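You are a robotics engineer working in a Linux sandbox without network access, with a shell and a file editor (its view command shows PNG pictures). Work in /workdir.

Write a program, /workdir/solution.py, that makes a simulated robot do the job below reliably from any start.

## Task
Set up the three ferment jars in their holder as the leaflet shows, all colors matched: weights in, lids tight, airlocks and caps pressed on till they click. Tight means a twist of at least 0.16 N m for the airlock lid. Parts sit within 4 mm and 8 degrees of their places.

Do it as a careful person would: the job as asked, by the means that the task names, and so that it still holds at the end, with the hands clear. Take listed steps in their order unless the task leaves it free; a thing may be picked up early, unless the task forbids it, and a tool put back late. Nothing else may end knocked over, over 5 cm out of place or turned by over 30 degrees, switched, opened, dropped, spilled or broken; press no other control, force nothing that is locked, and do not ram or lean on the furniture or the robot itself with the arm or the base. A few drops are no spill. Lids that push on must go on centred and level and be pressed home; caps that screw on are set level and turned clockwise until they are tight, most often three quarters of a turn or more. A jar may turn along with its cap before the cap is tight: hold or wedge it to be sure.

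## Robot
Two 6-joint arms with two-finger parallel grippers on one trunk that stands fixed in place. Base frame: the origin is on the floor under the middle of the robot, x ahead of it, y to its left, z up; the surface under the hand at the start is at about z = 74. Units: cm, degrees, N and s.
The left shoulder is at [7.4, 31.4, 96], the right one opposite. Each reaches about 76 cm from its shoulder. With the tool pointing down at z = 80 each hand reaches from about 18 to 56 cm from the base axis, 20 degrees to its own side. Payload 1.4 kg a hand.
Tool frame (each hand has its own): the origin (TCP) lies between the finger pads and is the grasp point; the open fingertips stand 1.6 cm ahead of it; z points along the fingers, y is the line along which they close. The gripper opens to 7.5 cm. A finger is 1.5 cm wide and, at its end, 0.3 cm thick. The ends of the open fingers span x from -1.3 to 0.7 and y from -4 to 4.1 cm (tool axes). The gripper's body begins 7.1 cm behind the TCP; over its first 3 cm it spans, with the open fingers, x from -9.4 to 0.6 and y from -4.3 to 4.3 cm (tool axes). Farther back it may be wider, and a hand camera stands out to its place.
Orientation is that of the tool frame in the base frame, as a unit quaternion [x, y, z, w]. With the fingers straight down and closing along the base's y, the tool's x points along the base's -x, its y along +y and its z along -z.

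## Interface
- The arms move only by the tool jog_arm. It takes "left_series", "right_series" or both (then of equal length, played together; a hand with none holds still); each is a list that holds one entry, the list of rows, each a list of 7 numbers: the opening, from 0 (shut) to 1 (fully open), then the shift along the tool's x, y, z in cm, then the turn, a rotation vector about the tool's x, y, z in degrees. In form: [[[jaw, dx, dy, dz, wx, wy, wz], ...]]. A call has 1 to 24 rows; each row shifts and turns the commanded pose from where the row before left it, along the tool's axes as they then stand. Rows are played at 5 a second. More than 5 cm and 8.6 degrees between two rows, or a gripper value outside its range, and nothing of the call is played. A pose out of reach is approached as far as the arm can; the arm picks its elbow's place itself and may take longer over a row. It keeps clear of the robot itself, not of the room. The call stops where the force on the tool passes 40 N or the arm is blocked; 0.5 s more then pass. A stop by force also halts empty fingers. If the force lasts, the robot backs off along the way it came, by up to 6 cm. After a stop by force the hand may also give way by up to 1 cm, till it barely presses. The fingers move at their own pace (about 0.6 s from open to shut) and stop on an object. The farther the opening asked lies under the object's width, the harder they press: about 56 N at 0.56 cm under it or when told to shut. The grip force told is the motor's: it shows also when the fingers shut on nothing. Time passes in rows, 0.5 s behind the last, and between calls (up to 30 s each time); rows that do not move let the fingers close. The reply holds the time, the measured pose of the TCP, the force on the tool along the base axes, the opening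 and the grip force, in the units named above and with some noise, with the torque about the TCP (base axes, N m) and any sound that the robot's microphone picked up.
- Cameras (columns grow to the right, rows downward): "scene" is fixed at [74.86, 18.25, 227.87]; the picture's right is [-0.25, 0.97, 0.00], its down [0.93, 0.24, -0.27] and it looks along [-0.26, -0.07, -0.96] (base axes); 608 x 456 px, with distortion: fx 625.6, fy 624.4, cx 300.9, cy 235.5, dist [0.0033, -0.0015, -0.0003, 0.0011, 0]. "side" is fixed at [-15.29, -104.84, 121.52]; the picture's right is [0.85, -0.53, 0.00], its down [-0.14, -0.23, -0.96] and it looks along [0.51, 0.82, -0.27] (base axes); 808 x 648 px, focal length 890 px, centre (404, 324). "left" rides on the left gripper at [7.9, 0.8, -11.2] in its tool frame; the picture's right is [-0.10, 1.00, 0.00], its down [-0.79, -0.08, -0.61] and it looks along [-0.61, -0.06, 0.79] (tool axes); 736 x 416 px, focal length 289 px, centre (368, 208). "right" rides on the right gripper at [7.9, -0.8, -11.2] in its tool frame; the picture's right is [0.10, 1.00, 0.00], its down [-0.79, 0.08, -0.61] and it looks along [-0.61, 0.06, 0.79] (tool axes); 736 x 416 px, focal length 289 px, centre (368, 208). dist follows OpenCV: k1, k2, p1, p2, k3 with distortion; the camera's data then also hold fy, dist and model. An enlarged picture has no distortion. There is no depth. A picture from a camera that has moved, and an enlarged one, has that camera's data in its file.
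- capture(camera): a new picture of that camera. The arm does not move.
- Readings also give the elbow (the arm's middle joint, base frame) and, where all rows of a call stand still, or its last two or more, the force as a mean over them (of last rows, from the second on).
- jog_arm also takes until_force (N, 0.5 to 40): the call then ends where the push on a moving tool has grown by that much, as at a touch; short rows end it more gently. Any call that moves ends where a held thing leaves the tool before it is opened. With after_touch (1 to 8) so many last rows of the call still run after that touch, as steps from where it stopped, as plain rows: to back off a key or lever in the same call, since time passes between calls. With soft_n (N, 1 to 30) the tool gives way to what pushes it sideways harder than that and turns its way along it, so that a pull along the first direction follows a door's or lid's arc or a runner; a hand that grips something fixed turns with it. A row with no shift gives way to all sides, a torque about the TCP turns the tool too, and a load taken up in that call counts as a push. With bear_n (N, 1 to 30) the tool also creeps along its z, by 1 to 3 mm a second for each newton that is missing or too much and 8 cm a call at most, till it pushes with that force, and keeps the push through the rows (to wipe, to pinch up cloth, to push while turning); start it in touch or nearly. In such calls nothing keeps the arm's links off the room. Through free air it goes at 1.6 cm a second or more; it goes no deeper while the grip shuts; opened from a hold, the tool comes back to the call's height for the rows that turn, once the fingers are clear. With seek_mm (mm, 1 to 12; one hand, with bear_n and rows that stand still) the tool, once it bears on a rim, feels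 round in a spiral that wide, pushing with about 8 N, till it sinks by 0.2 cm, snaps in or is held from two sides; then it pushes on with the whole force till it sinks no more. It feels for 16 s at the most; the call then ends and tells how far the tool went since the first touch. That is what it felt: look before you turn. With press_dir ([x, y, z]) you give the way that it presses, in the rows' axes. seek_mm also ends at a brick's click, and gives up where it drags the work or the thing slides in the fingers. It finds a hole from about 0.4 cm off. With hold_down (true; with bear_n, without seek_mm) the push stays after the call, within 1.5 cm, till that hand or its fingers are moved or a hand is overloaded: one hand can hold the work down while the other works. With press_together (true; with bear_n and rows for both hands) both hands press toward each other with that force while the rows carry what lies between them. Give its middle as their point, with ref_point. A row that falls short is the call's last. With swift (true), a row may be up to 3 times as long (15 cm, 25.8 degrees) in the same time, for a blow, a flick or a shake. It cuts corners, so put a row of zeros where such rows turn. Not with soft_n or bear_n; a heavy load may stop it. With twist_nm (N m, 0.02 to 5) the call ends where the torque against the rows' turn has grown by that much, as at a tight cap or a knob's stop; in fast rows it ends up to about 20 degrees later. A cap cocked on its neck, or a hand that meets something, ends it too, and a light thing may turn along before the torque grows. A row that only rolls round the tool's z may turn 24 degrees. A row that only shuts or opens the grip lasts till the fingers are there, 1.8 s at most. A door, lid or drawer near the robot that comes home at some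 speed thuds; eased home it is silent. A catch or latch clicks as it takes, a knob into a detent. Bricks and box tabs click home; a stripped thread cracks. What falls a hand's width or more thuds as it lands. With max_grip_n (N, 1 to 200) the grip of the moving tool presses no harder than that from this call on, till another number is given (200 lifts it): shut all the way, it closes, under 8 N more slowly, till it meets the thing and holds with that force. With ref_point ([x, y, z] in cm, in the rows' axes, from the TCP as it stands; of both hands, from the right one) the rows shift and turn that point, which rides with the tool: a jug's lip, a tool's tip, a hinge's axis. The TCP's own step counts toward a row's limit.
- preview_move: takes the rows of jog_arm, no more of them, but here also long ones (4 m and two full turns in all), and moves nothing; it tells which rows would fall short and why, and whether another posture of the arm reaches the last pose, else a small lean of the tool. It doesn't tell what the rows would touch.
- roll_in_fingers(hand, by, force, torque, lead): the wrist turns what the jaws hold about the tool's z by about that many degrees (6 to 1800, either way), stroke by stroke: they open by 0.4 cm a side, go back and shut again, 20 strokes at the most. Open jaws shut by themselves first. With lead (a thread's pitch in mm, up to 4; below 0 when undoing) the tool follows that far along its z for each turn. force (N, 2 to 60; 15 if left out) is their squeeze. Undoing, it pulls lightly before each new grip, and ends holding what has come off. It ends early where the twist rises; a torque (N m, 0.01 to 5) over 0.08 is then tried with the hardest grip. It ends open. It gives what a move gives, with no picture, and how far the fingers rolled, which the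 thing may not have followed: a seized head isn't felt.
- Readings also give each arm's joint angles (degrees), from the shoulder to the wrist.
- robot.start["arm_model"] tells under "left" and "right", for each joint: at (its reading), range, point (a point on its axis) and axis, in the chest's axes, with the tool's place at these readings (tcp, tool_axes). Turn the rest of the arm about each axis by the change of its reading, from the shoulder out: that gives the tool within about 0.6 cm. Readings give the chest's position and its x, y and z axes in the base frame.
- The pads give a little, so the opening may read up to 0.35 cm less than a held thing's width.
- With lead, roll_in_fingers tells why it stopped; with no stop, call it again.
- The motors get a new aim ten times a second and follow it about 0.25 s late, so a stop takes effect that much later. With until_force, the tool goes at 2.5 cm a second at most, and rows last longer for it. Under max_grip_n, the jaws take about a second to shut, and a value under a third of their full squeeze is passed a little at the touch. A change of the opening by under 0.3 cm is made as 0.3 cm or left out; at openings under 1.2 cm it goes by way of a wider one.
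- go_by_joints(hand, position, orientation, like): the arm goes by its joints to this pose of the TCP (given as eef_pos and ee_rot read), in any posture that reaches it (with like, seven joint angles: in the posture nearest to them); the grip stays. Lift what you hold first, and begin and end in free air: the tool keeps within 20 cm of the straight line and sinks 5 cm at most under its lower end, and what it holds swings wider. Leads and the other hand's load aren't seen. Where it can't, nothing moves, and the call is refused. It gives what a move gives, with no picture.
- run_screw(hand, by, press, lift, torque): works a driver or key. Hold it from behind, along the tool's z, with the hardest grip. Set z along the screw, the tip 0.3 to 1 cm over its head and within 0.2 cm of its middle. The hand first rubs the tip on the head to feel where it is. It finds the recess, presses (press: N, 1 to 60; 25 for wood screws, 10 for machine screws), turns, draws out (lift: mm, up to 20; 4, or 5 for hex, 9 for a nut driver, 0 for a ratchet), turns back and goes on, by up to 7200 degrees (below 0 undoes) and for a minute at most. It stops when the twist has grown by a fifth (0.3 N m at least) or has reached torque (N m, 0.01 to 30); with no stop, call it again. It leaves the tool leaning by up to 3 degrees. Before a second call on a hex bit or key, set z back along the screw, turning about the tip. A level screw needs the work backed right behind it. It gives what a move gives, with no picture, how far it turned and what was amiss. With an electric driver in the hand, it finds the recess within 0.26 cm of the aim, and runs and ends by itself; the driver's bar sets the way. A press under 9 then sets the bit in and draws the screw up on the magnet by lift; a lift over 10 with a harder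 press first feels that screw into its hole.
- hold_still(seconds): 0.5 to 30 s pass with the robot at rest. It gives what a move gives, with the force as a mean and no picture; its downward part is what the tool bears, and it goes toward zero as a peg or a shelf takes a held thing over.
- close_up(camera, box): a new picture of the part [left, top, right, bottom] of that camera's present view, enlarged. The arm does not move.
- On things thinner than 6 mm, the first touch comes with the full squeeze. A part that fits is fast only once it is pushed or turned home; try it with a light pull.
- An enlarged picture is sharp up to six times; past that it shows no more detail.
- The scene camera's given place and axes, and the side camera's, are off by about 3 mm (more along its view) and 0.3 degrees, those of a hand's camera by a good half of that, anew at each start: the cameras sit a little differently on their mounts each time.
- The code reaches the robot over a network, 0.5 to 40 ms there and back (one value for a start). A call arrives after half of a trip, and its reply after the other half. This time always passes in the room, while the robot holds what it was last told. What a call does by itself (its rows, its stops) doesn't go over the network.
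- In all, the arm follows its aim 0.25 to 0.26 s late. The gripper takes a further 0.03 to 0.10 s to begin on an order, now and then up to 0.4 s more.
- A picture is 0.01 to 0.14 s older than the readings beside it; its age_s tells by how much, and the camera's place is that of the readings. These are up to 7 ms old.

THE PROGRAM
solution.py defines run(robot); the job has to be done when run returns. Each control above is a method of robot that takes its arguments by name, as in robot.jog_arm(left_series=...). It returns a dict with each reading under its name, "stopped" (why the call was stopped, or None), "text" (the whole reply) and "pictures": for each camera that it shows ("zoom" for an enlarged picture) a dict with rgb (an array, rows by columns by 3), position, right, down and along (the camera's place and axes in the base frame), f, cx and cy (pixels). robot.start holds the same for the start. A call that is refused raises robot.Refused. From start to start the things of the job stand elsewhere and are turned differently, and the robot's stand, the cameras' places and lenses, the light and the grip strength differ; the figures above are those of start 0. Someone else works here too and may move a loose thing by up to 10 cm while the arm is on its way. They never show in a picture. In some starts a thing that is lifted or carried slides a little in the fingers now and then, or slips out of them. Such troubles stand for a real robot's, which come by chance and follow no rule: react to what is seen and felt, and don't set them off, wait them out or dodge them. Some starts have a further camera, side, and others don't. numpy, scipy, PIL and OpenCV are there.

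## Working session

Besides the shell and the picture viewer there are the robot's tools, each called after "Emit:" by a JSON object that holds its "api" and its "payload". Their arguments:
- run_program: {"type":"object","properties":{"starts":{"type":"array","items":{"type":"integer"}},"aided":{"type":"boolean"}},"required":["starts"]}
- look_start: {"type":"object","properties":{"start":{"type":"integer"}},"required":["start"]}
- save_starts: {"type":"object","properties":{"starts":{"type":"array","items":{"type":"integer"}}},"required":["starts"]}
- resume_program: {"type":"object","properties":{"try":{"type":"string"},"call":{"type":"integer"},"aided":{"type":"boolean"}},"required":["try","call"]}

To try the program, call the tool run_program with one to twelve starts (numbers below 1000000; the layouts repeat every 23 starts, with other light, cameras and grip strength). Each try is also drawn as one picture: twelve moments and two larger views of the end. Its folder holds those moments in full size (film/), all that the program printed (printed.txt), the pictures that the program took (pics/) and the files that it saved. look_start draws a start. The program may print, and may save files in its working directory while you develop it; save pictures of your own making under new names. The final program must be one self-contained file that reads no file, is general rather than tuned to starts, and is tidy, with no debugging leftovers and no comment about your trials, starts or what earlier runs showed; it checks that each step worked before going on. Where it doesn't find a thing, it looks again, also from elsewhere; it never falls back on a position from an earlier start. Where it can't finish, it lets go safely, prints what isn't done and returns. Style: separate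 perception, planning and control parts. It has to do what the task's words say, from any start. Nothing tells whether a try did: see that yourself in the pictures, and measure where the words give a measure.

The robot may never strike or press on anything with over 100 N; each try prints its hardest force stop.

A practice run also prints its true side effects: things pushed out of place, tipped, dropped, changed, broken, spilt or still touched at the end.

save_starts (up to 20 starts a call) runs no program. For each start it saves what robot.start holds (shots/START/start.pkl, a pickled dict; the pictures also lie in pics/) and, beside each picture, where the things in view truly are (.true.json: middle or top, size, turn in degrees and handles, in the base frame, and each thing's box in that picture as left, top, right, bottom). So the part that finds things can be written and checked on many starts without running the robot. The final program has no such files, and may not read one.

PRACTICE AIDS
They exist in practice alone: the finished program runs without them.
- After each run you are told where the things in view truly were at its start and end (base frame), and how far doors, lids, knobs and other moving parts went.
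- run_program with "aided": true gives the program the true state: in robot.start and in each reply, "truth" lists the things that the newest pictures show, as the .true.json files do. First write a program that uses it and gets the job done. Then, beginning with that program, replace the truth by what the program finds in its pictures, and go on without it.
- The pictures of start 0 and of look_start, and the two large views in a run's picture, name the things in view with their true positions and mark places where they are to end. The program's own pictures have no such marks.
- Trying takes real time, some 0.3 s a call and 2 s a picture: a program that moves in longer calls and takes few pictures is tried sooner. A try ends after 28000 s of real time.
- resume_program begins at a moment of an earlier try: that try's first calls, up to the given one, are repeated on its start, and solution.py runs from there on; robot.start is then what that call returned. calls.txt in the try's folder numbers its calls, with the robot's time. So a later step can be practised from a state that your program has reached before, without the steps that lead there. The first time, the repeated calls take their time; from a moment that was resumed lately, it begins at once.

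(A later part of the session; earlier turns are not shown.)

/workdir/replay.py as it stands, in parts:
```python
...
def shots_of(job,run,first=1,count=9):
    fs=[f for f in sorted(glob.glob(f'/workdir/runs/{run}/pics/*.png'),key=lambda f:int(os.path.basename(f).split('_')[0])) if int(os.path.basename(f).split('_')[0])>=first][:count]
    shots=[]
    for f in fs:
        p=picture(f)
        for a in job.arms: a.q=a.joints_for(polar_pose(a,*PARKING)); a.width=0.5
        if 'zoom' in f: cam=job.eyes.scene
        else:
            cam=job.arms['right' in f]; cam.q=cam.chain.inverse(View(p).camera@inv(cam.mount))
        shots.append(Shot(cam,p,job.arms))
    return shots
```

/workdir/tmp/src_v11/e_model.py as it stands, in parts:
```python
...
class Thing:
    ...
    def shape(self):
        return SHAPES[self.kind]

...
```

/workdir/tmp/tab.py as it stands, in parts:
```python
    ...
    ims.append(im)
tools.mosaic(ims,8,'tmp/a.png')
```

Emit:
{"api": "run_program", "payload": {"starts": [200,201,202,203,204,205,206,207,208,209,210,211]}}

```text
start 200: the program ran to its end; ended at 1245 s after 899 calls; force stops 0; side effects: none; picture: runs/032_start200/film.png
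truly, at the start (base frame, cm): jar holder middle [48.1, 15.5, 74.9], turned -173.0 degrees; cabbage ferment jar middle [61.9, 43.9, 79.8], turned 14.0 degrees; pickling weight middle [58.5, 56.7, 76.2], turned -93.0 degrees; beet ferment jar middle [56.1, 35.2, 80.2], turned 71.0 degrees; pickling weight middle [42.7, 40.8, 76.2], turned 160.0 degrees; carrot ferment jar middle [50.8, 52.2, 80.2], turned -3.0 degrees; pickling weight middle [44.8, 32.8, 76.2], turned 85.0 degrees; airlock lid middle [49.0, -25.5, 76.1], turned 90.0 degrees; airlock middle [57.5, -11.3, 76.4], turned -68.0 degrees; airlock cap middle [58.1, -2.9, 75.3], turned -138.0 degrees; airlock lid middle [49.0, -7.5, 76.1], turned 90.0 degrees; airlock middle [57.0, -16.5, 78.7], turned 90.0 degrees; airlock cap middle [39.6, -27.4, 75.5], turned -97.0 degrees; airlock lid middle [49.0, -16.5, 76.1], turned 90.0 degrees; airlock middle [57.0, -25.5, 78.7], turned 90.0 degrees; airlock cap middle [40.4, -10.5, 75.5], turned 123.0 degrees
truly, at the end (base frame, cm): jar holder middle [47.7, 15.5, 74.9], turned -173.0 degrees; cabbage ferment jar middle [57.4, 15.4, 79.8], turned 5.0 degrees; pickling weight middle [47.8, 14.3, 83.4], turned -146.0 degrees; beet ferment jar middle [47.9, 14.3, 79.8], turned 95.0 degrees; pickling weight middle [38.2, 13.2, 83.4], turned 115.0 degrees; carrot ferment jar middle [38.3, 13.2, 79.8], turned -85.0 degrees; pickling weight middle [57.5, 15.4, 83.4], turned -19.0 degrees; airlock lid middle [57.4, 15.4, 85.2], turned 49.0 degrees; airlock middle [57.4, 15.4, 88.8], turned 49.0 degrees; airlock cap middle [57.4, 15.4, 92.1], turned 172.0 degrees; airlock lid middle [47.9, 14.3, 85.2], turned -35.0 degrees; airlock middle [47.9, 14.3, 88.8], turned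 117.0 degrees; airlock cap middle [47.9, 14.3, 92.1], turned -30.0 degrees; airlock lid middle [38.3, 13.2, 85.2], turned -77.0 degrees; airlock middle [38.3, 13.2, 88.8], turned 147.0 degrees; airlock cap middle [38.3, 13.2, 92.1], turned 69.0 degrees
All three jars are set up.

start 201: the program ran to its end; ended at 1144 s after 796 calls; force stops 0; side effects: none; picture: runs/032_start201/film.png
truly, at the start (base frame, cm): jar holder middle [41.2, 6.5, 74.9], turned 8.0 degrees; cabbage ferment jar middle [59.8, 40.4, 79.9], turned -8.0 degrees; pickling weight middle [47.0, 46.6, 76.2], turned 49.0 degrees; beet ferment jar middle [57.0, 32.0, 80.2], turned 65.0 degrees; pickling weight middle [43.7, 35.6, 76.2], turned 98.0 degrees; carrot ferment jar middle [57.9, 53.6, 79.9], turned -157.0 degrees; pickling weight middle [40.7, 26.0, 76.1], turned 18.0 degrees; airlock lid middle [52.0, -32.1, 76.1], turned -75.0 degrees; airlock middle [66.6, -15.7, 75.6], turned 157.0 degrees; airlock cap middle [41.0, -21.5, 75.5], turned 90.0 degrees; airlock lid middle [49.0, -12.5, 76.1], turned 90.0 degrees; airlock middle [57.0, -21.5, 78.7], turned 90.0 degrees; airlock cap middle [39.9, -27.4, 75.5], turned 146.0 degrees; airlock lid middle [49.0, -21.5, 76.1], turned 90.0 degrees; airlock middle [58.9, -27.4, 76.4], turned 72.0 degrees; airlock cap middle [40.7, -14.4, 75.5], turned 39.0 degrees
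truly, at the end (base frame, cm): jar holder middle [41.1, 6.5, 74.9], turned 8.0 degrees; cabbage ferment jar middle [31.4, 6.3, 79.8], turned -83.0 degrees; pickling weight middle [41.1, 7.7, 83.4], turned 57.0 degrees; beet ferment jar middle [41.0, 7.7, 79.8], turned 7.0 degrees; pickling weight middle [50.7, 8.9, 83.4], turned 71.0 degrees; carrot ferment jar middle [50.6, 8.9, 79.8], turned -172.0 degrees; pickling weight middle [31.5, 6.3, 83.4], turned -35.0 degrees; airlock lid middle [31.4, 6.3, 85.2], turned 156.0 degrees; airlock middle [31.4, 6.3, 88.8], turned 82.0 degrees; airlock cap middle [31.4, 6.3, 92.1], turned 137.0 degrees; airlock lid middle [41.0, 7.7, 85.2], turned -43.0 degrees; airlock middle [41.0, 7.7, 88.8], turned 128.0 degrees; airlock cap middle [41.0, 7.7, 92.1], turned -87.0 degrees; airlock lid middle [50.6, 8.9, 85.2], turned -73.0 degrees; airlock middle [50.6, 8.9, 88.8], turned 135.0 degrees; airlock cap middle [50.6, 8.9, 92.1], turned 56.0 degrees
All three jars are set up.

start 202: the program ran to its end; ended at 1132 s after 821 calls; force stops 0; side effects: none; picture: runs/032_start202/film.png
truly, at the start (base frame, cm): jar holder middle [42.5, 11.5, 74.9], turned 146.0 degrees; cabbage ferment jar middle [53.6, 40.0, 80.2], turned 110.0 degrees; pickling weight middle [41.7, 50.7, 76.2], turned -109.0 degrees; beet ferment jar middle [54.8, 31.8, 80.2], turned -93.0 degrees; pickling weight middle [45.4, 37.4, 76.2], turned -39.0 degrees; carrot ferment jar middle [50.5, 49.8, 80.2], turned -105.0 degrees; pickling weight middle [48.1, 28.4, 76.2], turned 85.0 degrees; airlock lid middle [48.0, -28.3, 76.1], turned 87.0 degrees; airlock middle [56.9, -10.7, 78.7], turned 87.0 degrees; airlock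 cap middle [40.4, -19.0, 75.5], turned 87.0 degrees; airlock lid middle [48.9, -10.4, 76.1], turned 87.0 degrees; airlock middle [63.7, -20.1, 75.6], turned -1.0 degrees; airlock cap middle [40.0, -28.0, 75.5], turned 87.0 degrees; airlock lid middle [48.4, -19.3, 76.1], turned 87.0 degrees; airlock middle [64.0, -31.1, 75.6], turned 177.0 degrees; airlock cap middle [39.0, -12.7, 75.5], turned -150.0 degrees
truly, at the end (base frame, cm): jar holder middle [42.6, 11.5, 74.9], turned 146.0 degrees; cabbage ferment jar middle [50.0, 5.1, 79.8], turned 56.0 degrees; pickling weight middle [50.1, 5.2, 83.4], turned -142.0 degrees; beet ferment jar middle [42.0, 10.6, 79.8], turned -35.0 degrees; pickling weight middle [34.0, 15.9, 83.4], turned -133.0 degrees; carrot ferment jar middle [34.1, 15.9, 79.8], turned -34.0 degrees; pickling weight middle [42.2, 10.5, 83.4], turned 0.0 degrees; airlock lid middle [50.0, 5.1, 85.2], turned -111.0 degrees; airlock middle [50.0, 5.1, 88.8], turned 157.0 degrees; airlock cap middle [50.0, 5.1, 92.1], turned 114.0 degrees; airlock lid middle [42.0, 10.6, 85.2], turned -49.0 degrees; airlock middle [42.0, 10.6, 88.8], turned 67.0 degrees; airlock cap middle [42.0, 10.6, 92.1], turned 56.0 degrees; airlock lid middle [34.1, 15.9, 85.2], turned -36.0 degrees; airlock middle [34.1, 15.9, 88.8], turned 122.0 degrees; airlock cap middle [34.1, 15.9, 92.1], turned -123.0 degrees
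All three jars are set up.

start 203: the program ran to its end; ended at 1389 s after 1030 calls; force stops 0; side effects: none; picture: runs/032_start203/film.png
truly, at the start (base frame, cm): jar holder middle [51.6, 17.5, 74.9], turned -93.0 degrees; cabbage ferment jar middle [58.8, 49.7, 80.2], turned 63.0 degrees; pickling weight middle [47.2, 63.1, 76.0], turned 135.0 degrees; beet ferment jar middle [59.5, 39.9, 80.2], turned -91.0 degrees; pickling weight middle [48.8, 48.2, 76.2], turned 88.0 degrees; carrot ferment jar middle [59.7, 57.9, 80.2], turned -91.0 degrees; pickling weight middle [47.9, 41.6, 76.2], turned 40.0 degrees; airlock lid middle [54.0, -20.5, 76.1], turned 90.0 degrees; airlock middle [63.6, -5.4, 76.4], turned 94.0 degrees; airlock cap middle [46.0, -13.8, 75.5], turned -4.0 degrees; airlock lid middle [54.0, -2.5, 76.1], turned 90.0 degrees; airlock middle [60.3, 8.1, 75.6], turned -51.0 degrees; airlock cap middle [46.0, -20.5, 75.5], turned 90.0 degrees; airlock lid middle [54.0, -11.5, 76.1], turned 90.0 degrees; airlock middle [70.1, -13.0, 75.6], turned -4.0 degrees; airlock cap middle [47.1, -5.5, 75.5], turned 95.0 degrees
truly, at the end (base frame, cm): jar holder middle [51.6, 17.5, 74.9], turned -93.0 degrees; cabbage ferment jar middle [53.4, 27.0, 79.8], turned 86.0 degrees; pickling weight middle [52.3, 7.8, 83.4], turned 58.0 degrees; beet ferment jar middle [52.9, 17.4, 79.8], turned 176.0 degrees; pickling weight middle [53.0, 17.3, 83.4], turned 43.0 degrees; carrot ferment jar middle [52.4, 7.8, 79.8], turned -94.0 degrees; pickling weight middle [53.5, 26.9, 83.4], turned 36.0 degrees; airlock lid middle [53.4, 27.0, 85.2], turned -119.0 degrees; airlock middle [53.4, 27.0, 88.8], turned 101.0 degrees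; airlock cap middle [53.4, 27.0, 92.1], turned 23.0 degrees; airlock lid middle [52.9, 17.4, 85.2], turned -104.0 degrees; airlock middle [52.9, 17.4, 88.8], turned 10.0 degrees; airlock cap middle [52.9, 17.4, 92.1], turned 117.0 degrees; airlock lid middle [52.4, 7.8, 85.2], turned 65.0 degrees; airlock middle [52.4, 7.8, 88.8], turned -12.0 degrees; airlock cap middle [52.4, 7.8, 92.1], turned 73.0 degrees
orange lid: the orange lid does not go in
All three jars are set up.

start 204: the program ran to its end; ended at 1273 s after 936 calls; force stops 0; side effects: none; picture: runs/032_start204/film.png
truly, at the start (base frame, cm): jar holder middle [50.2, 4.0, 74.9], turned 0.0 degrees; cabbage ferment jar middle [56.9, 33.8, 80.2], turned 174.0 degrees; pickling weight middle [46.5, 48.7, 76.1], turned -97.0 degrees; beet ferment jar middle [57.7, 22.7, 80.2], turned -39.0 degrees; pickling weight middle [44.9, 36.8, 76.2], turned -124.0 degrees; carrot ferment jar middle [59.2, 46.9, 80.2], turned -2.0 degrees; pickling weight middle [45.3, 28.8, 76.2], turned 83.0 degrees; airlock lid middle [52.7, -36.2, 76.1], turned 88.0 degrees; airlock middle [64.3, -11.8, 75.6], turned 173.0 degrees; airlock cap middle [45.0, -27.0, 75.5], turned 88.0 degrees; airlock lid middle [53.2, -18.2, 76.1], turned 88.0 degrees; airlock middle [61.0, -27.5, 78.7], turned 88.0 degrees; airlock cap middle [44.7, -36.0, 75.5], turned 88.0 degrees; airlock lid middle [52.1, -26.2, 76.1], turned -67.0 degrees; airlock middle [60.4, -33.0, 76.4], turned -70.0 degrees; airlock cap middle [43.8, -17.6, 75.5], turned -22.0 degrees
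truly, at the end (base frame, cm): jar holder middle [50.1, 4.1, 74.9], turned 0.0 degrees; cabbage ferment jar middle [40.5, 5.3, 79.8], turned 88.0 degrees; pickling weight middle [59.8, 5.1, 83.4], turned -130.0 degrees; beet ferment jar middle [50.1, 5.3, 79.8], turned -91.0 degrees; pickling weight middle [50.2, 5.3, 83.4], turned -166.0 degrees; carrot ferment jar middle [59.8, 5.2, 79.8], turned -1.0 degrees; pickling weight middle [40.5, 5.3, 83.4], turned 81.0 degrees; airlock lid middle [40.5, 5.3, 85.2], turned -93.0 degrees; airlock middle [40.5, 5.3, 88.8], turned 139.0 degrees; airlock cap middle [40.5, 5.3, 92.1], turned 168.0 degrees; airlock lid middle [50.1, 5.3, 85.2], turned -109.0 degrees; airlock middle [50.1, 5.3, 88.8], turned 131.0 degrees; airlock cap middle [50.1, 5.3, 92.1], turned 78.0 degrees; airlock lid middle [59.8, 5.2, 85.2], turned 124.0 degrees; airlock middle [59.8, 5.2, 88.8], turned 101.0 degrees; airlock cap middle [59.8, 5.2, 92.1], turned 8.0 degrees
All three jars are set up.

start 205: the program ran to its end; ended at 1400 s after 1008 calls; force stops 0; side effects: none; picture: runs/032_start205/film.png
truly, at the start (base frame, cm): jar holder middle [52.9, 1.5, 74.9], turned 178.0 degrees; cabbage ferment jar middle [63.0, 22.3, 80.2], turned 150.0 degrees; pickling weight middle [48.3, 44.5, 76.2], turned 19.0 degrees; beet ferment jar middle [54.3, 26.5, 80.2], turned 95.0 degrees; pickling weight middle [66.3, 33.2, 75.4], turned -121.0 degrees; carrot ferment jar middle [59.9, 45.8, 80.2], turned 68.0 degrees; pickling weight middle [48.7, 35.6, 76.2], turned 33.0 degrees; airlock lid middle [51.8, -37.9, 76.1], turned 145.0 degrees; airlock middle [71.4, -15.3, 75.6], turned -170.0 degrees; airlock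 cap middle [46.0, -26.5, 75.5], turned 90.0 degrees; airlock lid middle [54.0, -17.5, 76.1], turned 90.0 degrees; airlock middle [63.5, -22.4, 76.4], turned 48.0 degrees; airlock cap middle [43.7, -35.8, 75.5], turned 117.0 degrees; airlock lid middle [54.0, -26.5, 76.1], turned 90.0 degrees; airlock middle [71.1, -32.1, 75.6], turned 177.0 degrees; airlock cap middle [44.4, -15.0, 75.5], turned -64.0 degrees
truly, at the end (base frame, cm): jar holder middle [52.9, 1.6, 74.9], turned 178.0 degrees; cabbage ferment jar middle [62.4, 0.1, 79.8], turned 177.0 degrees; pickling weight middle [43.2, 0.7, 83.4], turned -24.0 degrees; beet ferment jar middle [52.9, 0.4, 79.8], turned 86.0 degrees; pickling weight middle [62.5, 0.1, 83.4], turned -160.0 degrees; carrot ferment jar middle [43.2, 0.7, 79.8], turned -3.0 degrees; pickling weight middle [52.8, 0.4, 83.4], turned 0.0 degrees; airlock lid middle [62.4, 0.1, 85.2], turned -28.0 degrees; airlock middle [62.4, 0.1, 88.8], turned 10.0 degrees; airlock cap middle [62.4, 0.1, 92.1], turned 158.0 degrees; airlock lid middle [52.9, 0.4, 85.2], turned -73.0 degrees; airlock middle [52.9, 0.4, 88.8], turned 104.0 degrees; airlock cap middle [52.9, 0.4, 92.1], turned -162.0 degrees; airlock lid middle [43.2, 0.7, 85.2], turned -66.0 degrees; airlock middle [43.2, 0.7, 88.8], turned -44.0 degrees; airlock cap middle [43.2, 0.7, 92.1], turned -42.0 degrees
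green jar: stopped in row 3 (left hand): the held thing left the tool; the commanded pose is now the measured one
green airlock: the fingers closed to 0.0 cm on the green airlock
green airlock: the green airlock is not where it was
All three jars are set up.

start 206: the program ran to its end; ended at 1343 s after 986 calls; force stops 0; side effects: none; picture: runs/032_start206/film.png
truly, at the start (base frame, cm): jar holder middle [43.5, 7.4, 74.9], turned -179.0 degrees; cabbage ferment jar middle [56.2, 37.7, 80.2], turned -96.0 degrees; pickling weight middle [45.0, 51.0, 76.2], turned 161.0 degrees; beet ferment jar middle [55.2, 28.8, 80.2], turned -96.0 degrees; pickling weight middle [45.9, 43.7, 76.2], turned -1.0 degrees; carrot ferment jar middle [59.8, 46.9, 80.2], turned 130.0 degrees; pickling weight middle [42.7, 34.8, 76.2], turned 72.0 degrees; airlock lid middle [47.8, -29.6, 76.1], turned 92.0 degrees; airlock middle [55.3, -11.4, 78.7], turned 92.0 degrees; airlock cap middle [39.5, -20.8, 75.5], turned 92.0 degrees; airlock lid middle [48.5, -11.1, 76.1], turned -118.0 degrees; airlock middle [55.5, -20.4, 78.7], turned 92.0 degrees; airlock cap middle [39.8, -29.8, 75.5], turned 92.0 degrees; airlock lid middle [47.5, -20.6, 76.1], turned 92.0 degrees; airlock middle [55.0, -25.1, 76.4], turned 74.0 degrees; airlock cap middle [39.3, -11.8, 75.5], turned 92.0 degrees
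truly, at the end (base frame, cm): jar holder middle [43.5, 7.5, 74.9], turned -179.0 degrees; cabbage ferment jar middle [53.2, 6.4, 79.8], turned -89.0 degrees; pickling weight middle [53.3, 6.4, 83.4], turned 142.0 degrees; beet ferment jar middle [43.6, 6.3, 79.8], turned 180.0 degrees; pickling weight middle [43.5, 6.3, 83.4], turned -52.0 degrees; carrot ferment jar middle [33.9, 6.2, 79.8], turned -1.0 degrees; pickling weight middle [33.9, 6.3, 83.4], turned -60.0 degrees; airlock lid middle [53.2, 6.4, 85.2], turned -1.0 degrees; airlock middle [53.2, 6.4, 88.8], turned 122.0 degrees; airlock cap middle [53.2, 6.4, 92.1], turned -14.0 degrees; airlock lid middle [43.6, 6.3, 85.2], turned 83.0 degrees; airlock middle [43.6, 6.3, 88.8], turned 131.0 degrees; airlock cap middle [43.6, 6.3, 92.1], turned 53.0 degrees; airlock lid middle [33.9, 6.2, 85.2], turned 57.0 degrees; airlock middle [33.9, 6.2, 88.8], turned -114.0 degrees; airlock cap middle [33.9, 6.2, 92.1], turned 62.0 degrees
green cap: stopped in row 1 (left hand): the held thing left the tool; the commanded pose is now the measured one
All three jars are set up.

start 207: the program ran to its end; ended at 1230 s after 923 calls; force stops 0; side effects: none; picture: runs/032_start207/film.png
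truly, at the start (base frame, cm): jar holder middle [42.8, 14.9, 74.9], turned 30.0 degrees; cabbage ferment jar middle [56.2, 45.2, 80.2], turned -157.0 degrees; pickling weight middle [46.1, 58.3, 76.0], turned -155.0 degrees; beet ferment jar middle [54.5, 35.5, 80.2], turned -90.0 degrees; pickling weight middle [41.3, 48.4, 76.2], turned 179.0 degrees; carrot ferment jar middle [54.5, 53.5, 80.2], turned -90.0 degrees; pickling weight middle [47.0, 35.2, 76.2], turned 109.0 degrees; airlock lid middle [49.0, -25.5, 76.1], turned 90.0 degrees; airlock middle [67.2, -11.1, 75.6], turned 177.0 degrees; airlock cap middle [39.0, -13.8, 75.5], turned 175.0 degrees; airlock lid middle [48.2, -5.2, 76.1], turned 9.0 degrees; airlock middle [41.3, -21.5, 76.4], turned 164.0 degrees; airlock cap middle [42.5, -27.5, 75.5], turned -3.0 degrees; airlock lid middle [49.0, -16.5, 76.1], turned 90.0 degrees; airlock middle [57.0, -25.5, 78.7], turned 90.0 degrees; airlock cap middle [39.3, -5.4, 75.5], turned 1.0 degrees
truly, at the end (base frame, cm): jar holder middle [42.9, 15.0, 74.9], turned 30.0 degrees; cabbage ferment jar middle [34.0, 11.3, 79.8], turned -151.0 degrees; pickling weight middle [50.5, 20.8, 83.4], turned -124.0 degrees; beet ferment jar middle [42.4, 16.0, 79.8], turned -60.0 degrees; pickling weight middle [33.9, 11.3, 83.4], turned -152.0 degrees; carrot ferment jar middle [50.6, 20.8, 79.8], turned -61.0 degrees; pickling weight middle [42.4, 16.1, 83.4], turned 138.0 degrees; airlock lid middle [34.0, 11.3, 85.2], turned -57.0 degrees; airlock middle [34.0, 11.3, 88.8], turned 14.0 degrees; airlock cap middle [34.0, 11.3, 92.1], turned -155.0 degrees; airlock lid middle [42.4, 16.0, 85.2], turned -132.0 degrees; airlock middle [42.4, 16.0, 88.8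], turned 175.0 degrees; airlock cap middle [42.4, 16.0, 92.1], turned -23.0 degrees; airlock lid middle [50.6, 20.8, 85.2], turned -61.0 degrees; airlock middle [50.6, 20.8, 88.8], turned 121.0 degrees; airlock cap middle [50.6, 20.8, 92.1], turned -28.0 degrees
orange airlock: the orange airlock is not yet home
All three jars are set up.

start 208: the program ran to its end; ended at 1383 s after 973 calls; force stops 0; side effects: none; picture: runs/032_start208/film.png
truly, at the start (base frame, cm): jar holder middle [46.8, 15.6, 74.9], turned -35.0 degrees; cabbage ferment jar middle [59.3, 49.0, 80.2], turned -7.0 degrees; pickling weight middle [46.1, 55.8, 76.2], turned 81.0 degrees; beet ferment jar middle [60.9, 38.4, 80.2], turned -27.0 degrees; pickling weight middle [45.2, 45.9, 76.2], turned -1.0 degrees; carrot ferment jar middle [56.7, 59.2, 80.0], turned -34.0 degrees; pickling weight middle [51.9, 38.2, 76.2], turned 91.0 degrees; airlock lid middle [53.5, -27.9, 76.1], turned 156.0 degrees; airlock middle [63.5, -3.9, 76.4], turned 97.0 degrees; airlock cap middle [46.0, -16.5, 75.5], turned 90.0 degrees; airlock lid middle [53.9, -6.2, 76.1], turned 135.0 degrees; airlock middle [62.0, -16.5, 78.7], turned 90.0 degrees; airlock cap middle [46.0, -25.5, 75.5], turned 90.0 degrees; airlock lid middle [54.0, -16.5, 76.1], turned 90.0 degrees; airlock middle [61.2, -21.6, 76.4], turned 87.0 degrees; airlock cap middle [46.0, -7.5, 75.5], turned 90.0 degrees
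truly, at the end (base frame, cm): jar holder middle [46.9, 15.8, 74.9], turned -35.0 degrees; cabbage ferment jar middle [39.8, 22.2, 79.8], turned 55.0 degrees; pickling weight middle [47.7, 16.7, 83.4], turned 42.0 degrees; beet ferment jar middle [47.7, 16.8, 79.8], turned -37.0 degrees; pickling weight middle [39.9, 22.2, 83.4], turned -36.0 degrees; carrot ferment jar middle [55.6, 11.3, 79.8], turned -36.0 degrees; pickling weight middle [55.6, 11.2, 83.4], turned 55.0 degrees; airlock lid middle [39.8, 22.2, 85.2], turned 1.0 degrees; airlock middle [39.8, 22.2, 88.8], turned 103.0 degrees; airlock cap middle [39.8, 22.2, 92.1], turned 86.0 degrees; airlock lid middle [47.7, 16.8, 85.2], turned -65.0 degrees; airlock middle [47.7, 16.8, 88.8], turned 145.0 degrees; airlock cap middle [47.7, 16.8, 92.1], turned -175.0 degrees; airlock lid middle [55.6, 11.3, 85.2], turned -67.0 degrees; airlock middle [55.6, 11.3, 88.8], turned 178.0 degrees; airlock cap middle [55.6, 11.3, 92.1], turned 175.0 degrees
orange airlock: stopped in row 7 (right hand): the held thing left the tool; the commanded pose is now the measured one
green airlock: the fingers closed to 0.0 cm on the green airlock
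green airlock: the green airlock needs another grasp
All three jars are set up.

start 209: the program ran to its end; ended at 1293 s after 961 calls; force stops 0; side effects: none; picture: runs/032_start209/film.png
truly, at the start (base frame, cm): jar holder middle [51.2, 5.8, 74.9], turned 14.0 degrees; cabbage ferment jar middle [66.7, 28.9, 79.8], turned -6.0 degrees; pickling weight middle [48.5, 38.5, 76.2], turned 90.0 degrees; beet ferment jar middle [59.5, 20.5, 80.2], turned -90.0 degrees; pickling weight middle [50.2, 30.0, 76.2], turned 165.0 degrees; carrot ferment jar middle [58.4, 41.8, 80.2], turned -110.0 degrees; pickling weight middle [51.7, 23.2, 76.2], turned -121.0 degrees; airlock lid middle [54.0, -40.5, 76.1], turned 90.0 degrees; airlock middle [61.9, -15.8, 75.8], turned 143.0 degrees; airlock cap middle [44.8, -30.5, 75.5], turned 110.0 degrees; airlock lid middle [54.0, -22.5, 76.1], turned 90.0 degrees; airlock middle [70.1, -27.7, 75.6], turned -176.0 degrees; airlock cap middle [45.8, -37.6, 75.5], turned -23.0 degrees; airlock lid middle [54.0, -31.5, 76.1], turned 90.0 degrees; airlock middle [64.8, -35.0, 76.3], turned -87.0 degrees; airlock cap middle [46.0, -22.5, 75.5], turned 90.0 degrees
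truly, at the end (base frame, cm): jar holder middle [51.5, 5.8, 74.9], turned 13.0 degrees; cabbage ferment jar middle [41.9, 4.8, 79.8], turned -79.0 degrees; pickling weight middle [42.0, 4.8, 83.4], turned 102.0 degrees; beet ferment jar middle [51.2, 7.0, 79.8], turned -168.0 degrees; pickling weight middle [51.3, 7.0, 83.4], turned 128.0 degrees; carrot ferment jar middle [60.6, 9.1, 79.8], turned -168.0 degrees; pickling weight middle [60.7, 9.1, 83.4], turned -140.0 degrees; airlock lid middle [41.9, 4.8, 85.2], turned -69.0 degrees; airlock middle [41.9, 4.8, 88.8], turned -157.0 degrees; airlock cap middle [41.9, 4.8, 92.1], turned 123.0 degrees; airlock lid middle [51.2, 7.0, 85.2], turned 11.0 degrees; airlock middle [51.2, 7.0, 88.8], turned 87.0 degrees; airlock cap middle [51.2, 7.0, 92.1], turned 80.0 degrees; airlock lid middle [60.6, 9.1, 85.2], turned -63.0 degrees; airlock middle [60.6, 9.1, 88.8], turned -147.0 degrees; airlock cap middle [60.6, 9.1, 92.1], turned 103.0 degrees
orange cap: the fingers closed to 0.0 cm on the orange cap
All three jars are set up.

start 210: the program ran to its end; ended at 1154 s after 807 calls; force stops 0; side effects: none; picture: runs/032_start210/film.png
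truly, at the start (base frame, cm): jar holder middle [41.0, 5.4, 74.9], turned 21.0 degrees; cabbage ferment jar middle [52.0, 33.1, 80.2], turned 154.0 degrees; pickling weight middle [43.3, 46.3, 76.2], turned -150.0 degrees; beet ferment jar middle [61.2, 29.0, 79.8], turned -5.0 degrees; pickling weight middle [61.2, 21.5, 75.4], turned -14.0 degrees; carrot ferment jar middle [51.8, 45.6, 80.2], turned -69.0 degrees; pickling weight middle [44.5, 36.9, 76.2], turned 92.0 degrees; airlock lid middle [49.0, -35.5, 76.1], turned 90.0 degrees; airlock middle [57.0, -17.5, 78.7], turned 90.0 degrees; airlock cap middle [40.1, -25.8, 75.5], turned 28.0 degrees; airlock lid middle [49.0, -17.5, 76.1], turned 90.0 degrees; airlock middle [57.0, -26.5, 78.7], turned 90.0 degrees; airlock cap middle [41.0, -35.5, 75.5], turned 90.0 degrees; airlock lid middle [49.0, -26.5, 76.1], turned 90.0 degrees; airlock middle [57.0, -35.5, 78.7], turned 90.0 degrees; airlock cap middle [42.0, -12.6, 75.2], turned 103.0 degrees
truly, at the end (base frame, cm): jar holder middle [41.1, 5.4, 74.9], turned 21.0 degrees; cabbage ferment jar middle [31.7, 3.0, 79.8], turned 19.0 degrees; pickling weight middle [40.7, 6.5, 83.4], turned -129.0 degrees; beet ferment jar middle [40.7, 6.5, 79.8], turned -70.0 degrees; pickling weight middle [31.7, 3.1, 83.4], turned -115.0 degrees; carrot ferment jar middle [49.6, 10.1, 79.8], turned -70.0 degrees; pickling weight middle [49.7, 10.1, 83.4], turned 63.0 degrees; airlock lid middle [31.7, 3.0, 85.2], turned -52.0 degrees; airlock middle [31.7, 3.0, 88.8], turned 110.0 degrees; airlock cap middle [31.7, 3.0, 92.1], turned 48.0 degrees; airlock lid middle [40.7, 6.5, 85.2], turned -31.0 degrees; airlock middle [40.7, 6.5, 88.8], turned 120.0 degrees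; airlock cap middle [40.7, 6.5, 92.1], turned -129.0 degrees; airlock lid middle [49.6, 10.1, 85.2], turned -117.0 degrees; airlock middle [49.6, 10.1, 88.8], turned 121.0 degrees; airlock cap middle [49.6, 10.1, 92.1], turned 94.0 degrees
All three jars are set up.

start 211: the program ran to its end; ended at 1304 s after 967 calls; force stops 0; side effects: none; picture: runs/032_start211/film.png
truly, at the start (base frame, cm): jar holder middle [52.0, 12.9, 74.9], turned -4.0 degrees; cabbage ferment jar middle [56.6, 44.4, 80.2], turned -106.0 degrees; pickling weight middle [44.3, 54.0, 76.2], turned 177.0 degrees; beet ferment jar middle [59.9, 31.1, 80.2], turned 70.0 degrees; pickling weight middle [43.9, 46.1, 76.2], turned -33.0 degrees; carrot ferment jar middle [55.2, 56.4, 80.2], turned 135.0 degrees; pickling weight middle [49.4, 33.3, 76.2], turned -138.0 degrees; airlock lid middle [51.4, -26.0, 76.1], turned -11.0 degrees; airlock middle [70.9, -9.6, 75.6], turned 164.0 degrees; airlock cap middle [44.8, -15.3, 75.5], turned 4.0 degrees; airlock lid middle [54.0, -7.5, 76.1], turned 90.0 degrees; airlock middle [61.4, 4.4, 75.6], turned -58.0 degrees; airlock cap middle [43.8, -23.1, 75.5], turned 83.0 degrees; airlock lid middle [55.7, -15.9, 76.1], turned 12.0 degrees; airlock middle [57.8, -20.1, 76.4], turned 130.0 degrees; airlock cap middle [44.8, -7.6, 75.5], turned 138.0 degrees
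truly, at the end (base frame, cm): jar holder middle [52.2, 12.9, 74.9], turned -4.0 degrees; cabbage ferment jar middle [42.7, 14.7, 79.8], turned 174.0 degrees; pickling weight middle [52.3, 14.0, 83.4], turned 172.0 degrees; beet ferment jar middle [52.3, 14.0, 79.8], turned -5.0 degrees; pickling weight middle [42.8, 14.6, 83.4], turned -40.0 degrees; carrot ferment jar middle [61.9, 13.3, 79.8], turned 86.0 degrees; pickling weight middle [62.0, 13.4, 83.4], turned 167.0 degrees; airlock lid middle [42.7, 14.7, 85.2], turned 163.0 degrees; airlock middle [42.7, 14.7, 88.8], turned 149.0 degrees; airlock cap middle [42.7, 14.7, 92.1], turned 0.0 degrees; airlock lid middle [52.3, 14.0, 85.2], turned -89.0 degrees; airlock middle [52.3, 14.0, 88.8], turned 83.0 degrees; airlock cap middle [52.3, 14.0, 92.1], turned 89.0 degrees; airlock lid middle [61.9, 13.3, 85.2], turned -161.0 degrees; airlock middle [61.9, 13.3, 88.8], turned 65.0 degrees; airlock cap middle [61.9, 13.3, 92.1], turned -166.0 degrees
green airlock: the green airlock has turned in the fingers
green airlock: the green airlock cannot be fitted as it is held
All three jars are set up.
```

View /workdir/runs/032_start200/film.png

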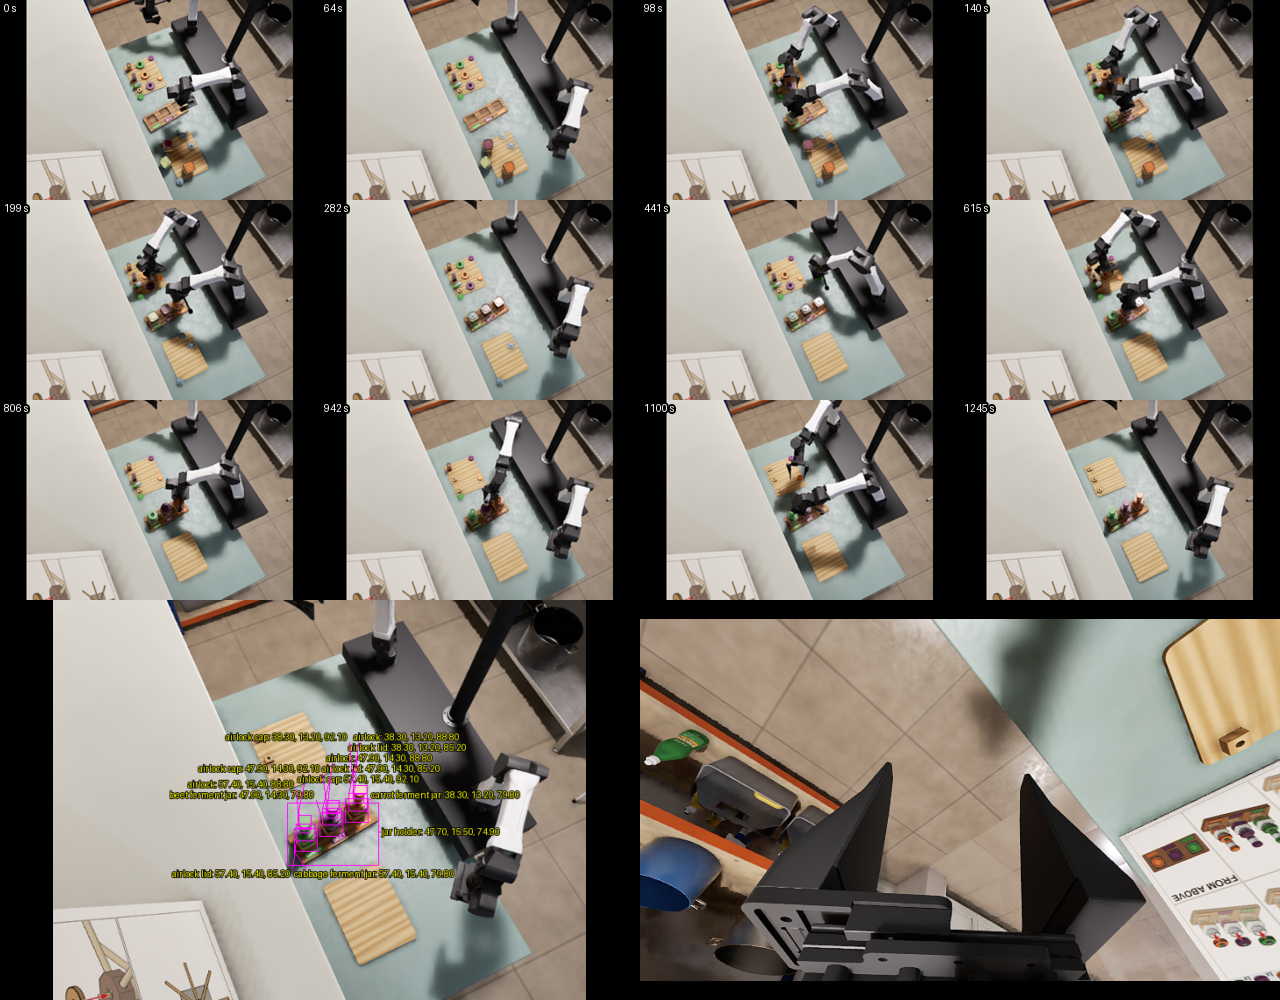

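```bash
cd /workdir; ls runs/032_start200 runs/032_start200/film; ls runs/032_start200/pics | tail -5; grep -n "def own_paint" -A6 solution.py; grep -n "^SPECS" -B22 -A16 solution.py
```

```text
runs/032_start200:
calls.txt
film
film.png
pics
printed.txt
solution.py

runs/032_start200/film:
00_0s.png
01_64s.png
02_98s.png
03_140s.png
04_199s.png
05_282s.png
06_441s.png
07_615s.png
08_806s.png
09_942s.png
10_1100s.png
11_1245s.png
950_left.png
951_zoom.json
951_zoom.png
952_zoom.json
952_zoom.png
767:def own_paint(thing, colour=None):
768-    return 'blue' if thing.kind == 'weight' else (colour or thing.colour) + ' jar' * (thing.kind == 'jar')
769-
770-
771-def colour_lead(sights, thing, T, others):
772-    """By how much the thing's colour outdoes the two others at that pose, from -1 to 1."""
773-    points, amounts, total = apply(T, thing.shape.coat), np.zeros(len(COLOURS)), 1e-6
861-# ======================================================================================
862-
863-SHAPES = {
864-    'holder': holder_shape(), 'jar tray': tray_shape(10, 13),
865-    'parts tray': tray_shape(11, 13, STANDS), 'leaflet': leaflet_shape(),
866-    'jar': jar_shape(), 'weight': weight_shape(), 'lid': lid_shape(), 'airlock': airlock_shape(), 'cap': cap_shape(),
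867-}
868-
869-
870-class Spec(NamedTuple):
871-    """How a kind of part goes onto the thing below it."""
872-    below: str
873-    seat: float         # the height of its foot above that thing's foot in the end
874-    travel: float       # how far above the seat it meets the rim
875-    rest: float         # how far above the seat it comes to rest, if it has to be screwed or pressed home
876-    leeway: float       # how far off centre it may meet the rim
877-    squeeze: float
878-    weight: float
879-    tilts: tuple        # the tilts at which it can lie on the table, the usual one first (degrees)
880-    tipping: float      # how far from that one it may be let go, and still fall into it
881-
882-
883:SPECS = {
884-    'jar': Spec('holder', POCKET_FLOOR, 1.4, 0.0, 0.17, 50, 3.0, (0, 90), 8),
885-    'weight': Spec('jar', 7.5, 3.3, 0.0, 0.22, 25, 0.4, (0, 90, 130, 180), 50),
886-    'lid': Spec('jar', 9.5, 1.3, 0.6, 0.14, 30, 0.15, (0, 90, 152, 180), 55),
887-    'airlock': Spec('lid', 1.4, 1.2, 0.1, 0.14, 35, 0.1, (90, 180), 70),
888-    'cap': Spec('airlock', 6.33, 0.7, 0.1, 0.1, 35, 0.05, (0, 90, 180), 50),
889-}
890-
891-
892-class Thing:
893-    """A thing on the table. Its pose is kept relative to its base: a hand, another thing or nothing."""
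894-
895-    def __init__(self, kind, colour=None, T=None):
896-        self.kind, self.colour = kind, colour
897-        self.base, self.local = None, T
898-        self.seated = False     # it rests in its place
899-        self.engaged = False    # its thread or its snap has taken, so that it must not be lifted
```

```bash
cd /workdir && cat > tmp/ends.py <<'E'
import sys, glob, os, json, re, cv2, numpy as np
run=sys.argv[1]
tiles=[]
for d in sorted(glob.glob(f'runs/{run}_start*')):
    fs=sorted(glob.glob(d+'/pics/*.png'), key=lambda f:int(os.path.basename(f).split('_')[0]))
    row=[]
    for f in fs[-2:]:
        im=cv2.imread(f); s=min(320/im.shape[1],260/im.shape[0]); im=cv2.resize(im,None,fx=s,fy=s,interpolation=cv2.INTER_AREA)
        t=np.zeros((260,320,3),np.uint8); t[:im.shape[0],:im.shape[1]]=im
        cv2.putText(t,d.split('start')[1],(4,16),0,0.55,(0,255,255),2); row.append(t)
    tiles.append(np.hstack(row))
while len(tiles)%3: tiles.append(np.zeros_like(tiles[0]))
cv2.imwrite('tmp/a.png',np.vstack([np.hstack(tiles[i:i+3]) for i in range(0,len(tiles),3)]))
E
python tmp/ends.py 032
```

```text
(no output)
```

View /workdir/tmp/a.png

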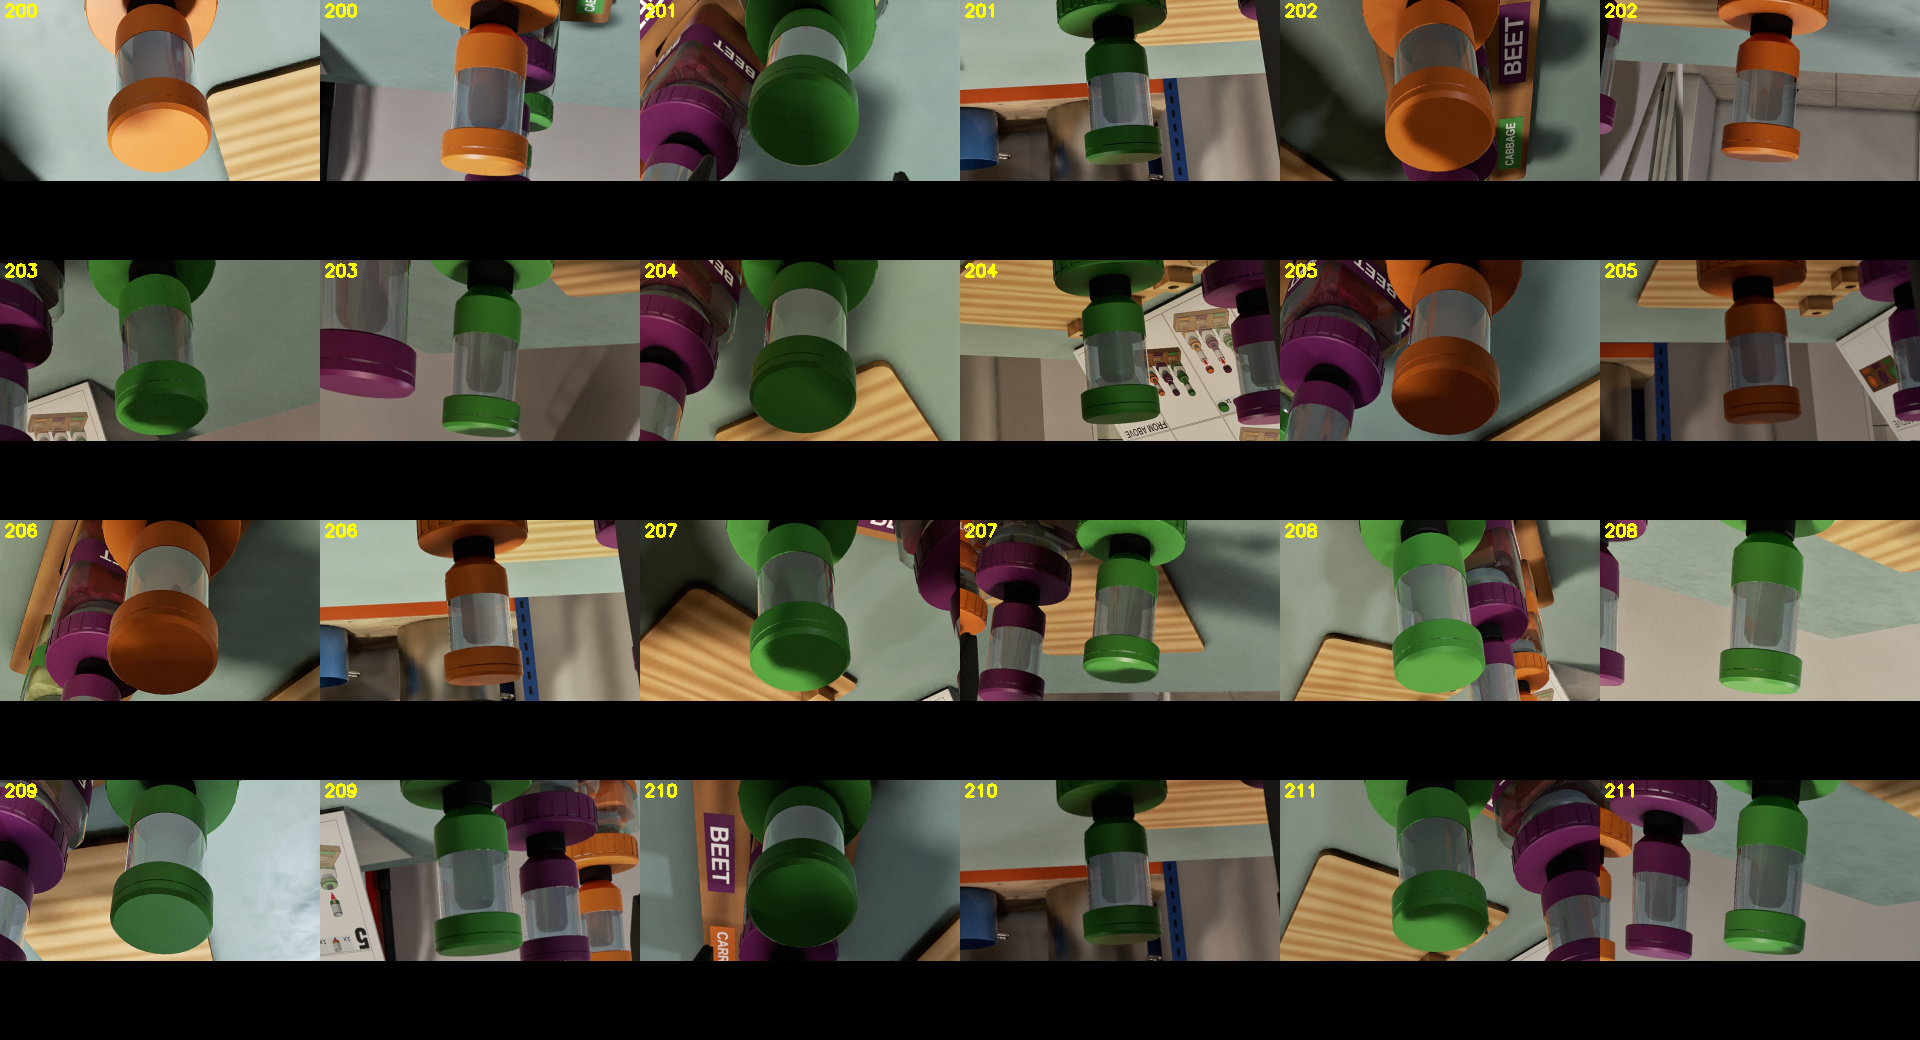

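```bash
cd /workdir && cat > tmp/pockets.py <<'E'
import sys, numpy as np
for line in sys.stdin:
    s,*v=line.split(); v=np.array(v,float); h,a=v[:2],np.radians(v[2]); R=np.array([[np.cos(a),np.sin(a)],[-np.sin(a),np.cos(a)]])
    j=v[3:].reshape(3,3)
    off=np.linalg.norm((j[:,:2]-h)@R.T-[(-9.6,1.2),(0,1.2),(9.6,1.2)],axis=1)
    print(s,'mm off',(10*off).round(1),'deg off',((j[:,2]-v[2]+45)%90-45))
E
python tmp/pockets.py <<'E'
200 47.7 15.5 -173 57.4 15.4 5 47.9 14.3 95 38.3 13.2 -85
201 41.1 6.5 8 31.4 6.3 -83 41.0 7.7 7 50.6 8.9 -172
202 42.6 11.5 146 50.0 5.1 56 42.0 10.6 -35 34.1 15.9 -34
203 51.6 17.5 -93 53.4 27.0 86 52.9 17.4 176 52.4 7.8 -94
204 50.1 4.1 0 40.5 5.3 88 50.1 5.3 -91 59.8 5.2 -1
205 52.9 1.6 178 62.4 0.1 177 52.9 0.4 86 43.2 0.7 -3
206 43.5 7.5 -179 53.2 6.4 -89 43.6 6.3 180 33.9 6.2 -1
207 42.9 15.0 30 34.0 11.3 -151 42.4 16.0 -60 50.6 20.8 -61
208 46.9 15.8 -35 39.8 22.2 55 47.7 16.8 -37 55.6 11.3 -36
209 51.5 5.8 13 41.9 4.8 -79 51.2 7.0 -168 60.6 9.1 -168
210 41.1 5.4 21 31.7 3.0 19 40.7 6.5 -70 49.6 10.1 -70
211 52.2 12.9 -4 42.7 14.7 174 52.3 14.0 -5 61.9 13.3 86
E
grep -n "twist" runs/032_start200/calls.txt | cut -c1-420 | head -30; tail -3 runs/032_start200/calls.txt | cut -c1-300; for d in runs/032_start*; do echo $d $(grep -c -i "snap" $d/calls.txt); done
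```

```text
200 mm off [0.8 0.5 0.6] deg off [-2. -2. -2.]
201 mm off [0.6 0.7 2. ] deg off [-1. -1.  0.]
202 mm off [1.2 1.2 1.3] deg off [ 0. -1.  0.]
203 mm off [1.  1.1 1.2] deg off [-1. -1. -1.]
204 mm off [0.  0.  1.4] deg off [-2. -1. -1.]
205 mm off [0.6 0.4 0.7] deg off [-1. -2. -1.]
206 mm off [1.1 0.8 0.7] deg off [ 0. -1. -2.]
207 mm off [0.6 1.1 0.4] deg off [-1.  0. -1.]
208 mm off [1.2 1.1 1.5] deg off [ 0. -2. -1.]
209 mm off [0.3 0.4 0.3] deg off [-2. -1. -1.]
210 mm off [0.8 0.4 1.4] deg off [-2. -1. -1.]
211 mm off [0.7 1.  1.3] deg off [-2. -1.  0.]
897 1238.8 s jog_arm
898 1239.5 s go_by_joints
899 1245.0 s jog_arm
runs/032_start200 0
runs/032_start201 0
runs/032_start202 0
runs/032_start203 0
runs/032_start204 0
runs/032_start205 0
runs/032_start206 0
runs/032_start207 0
runs/032_start208 0
runs/032_start209 0
runs/032_start210 0
runs/032_start211 0
```

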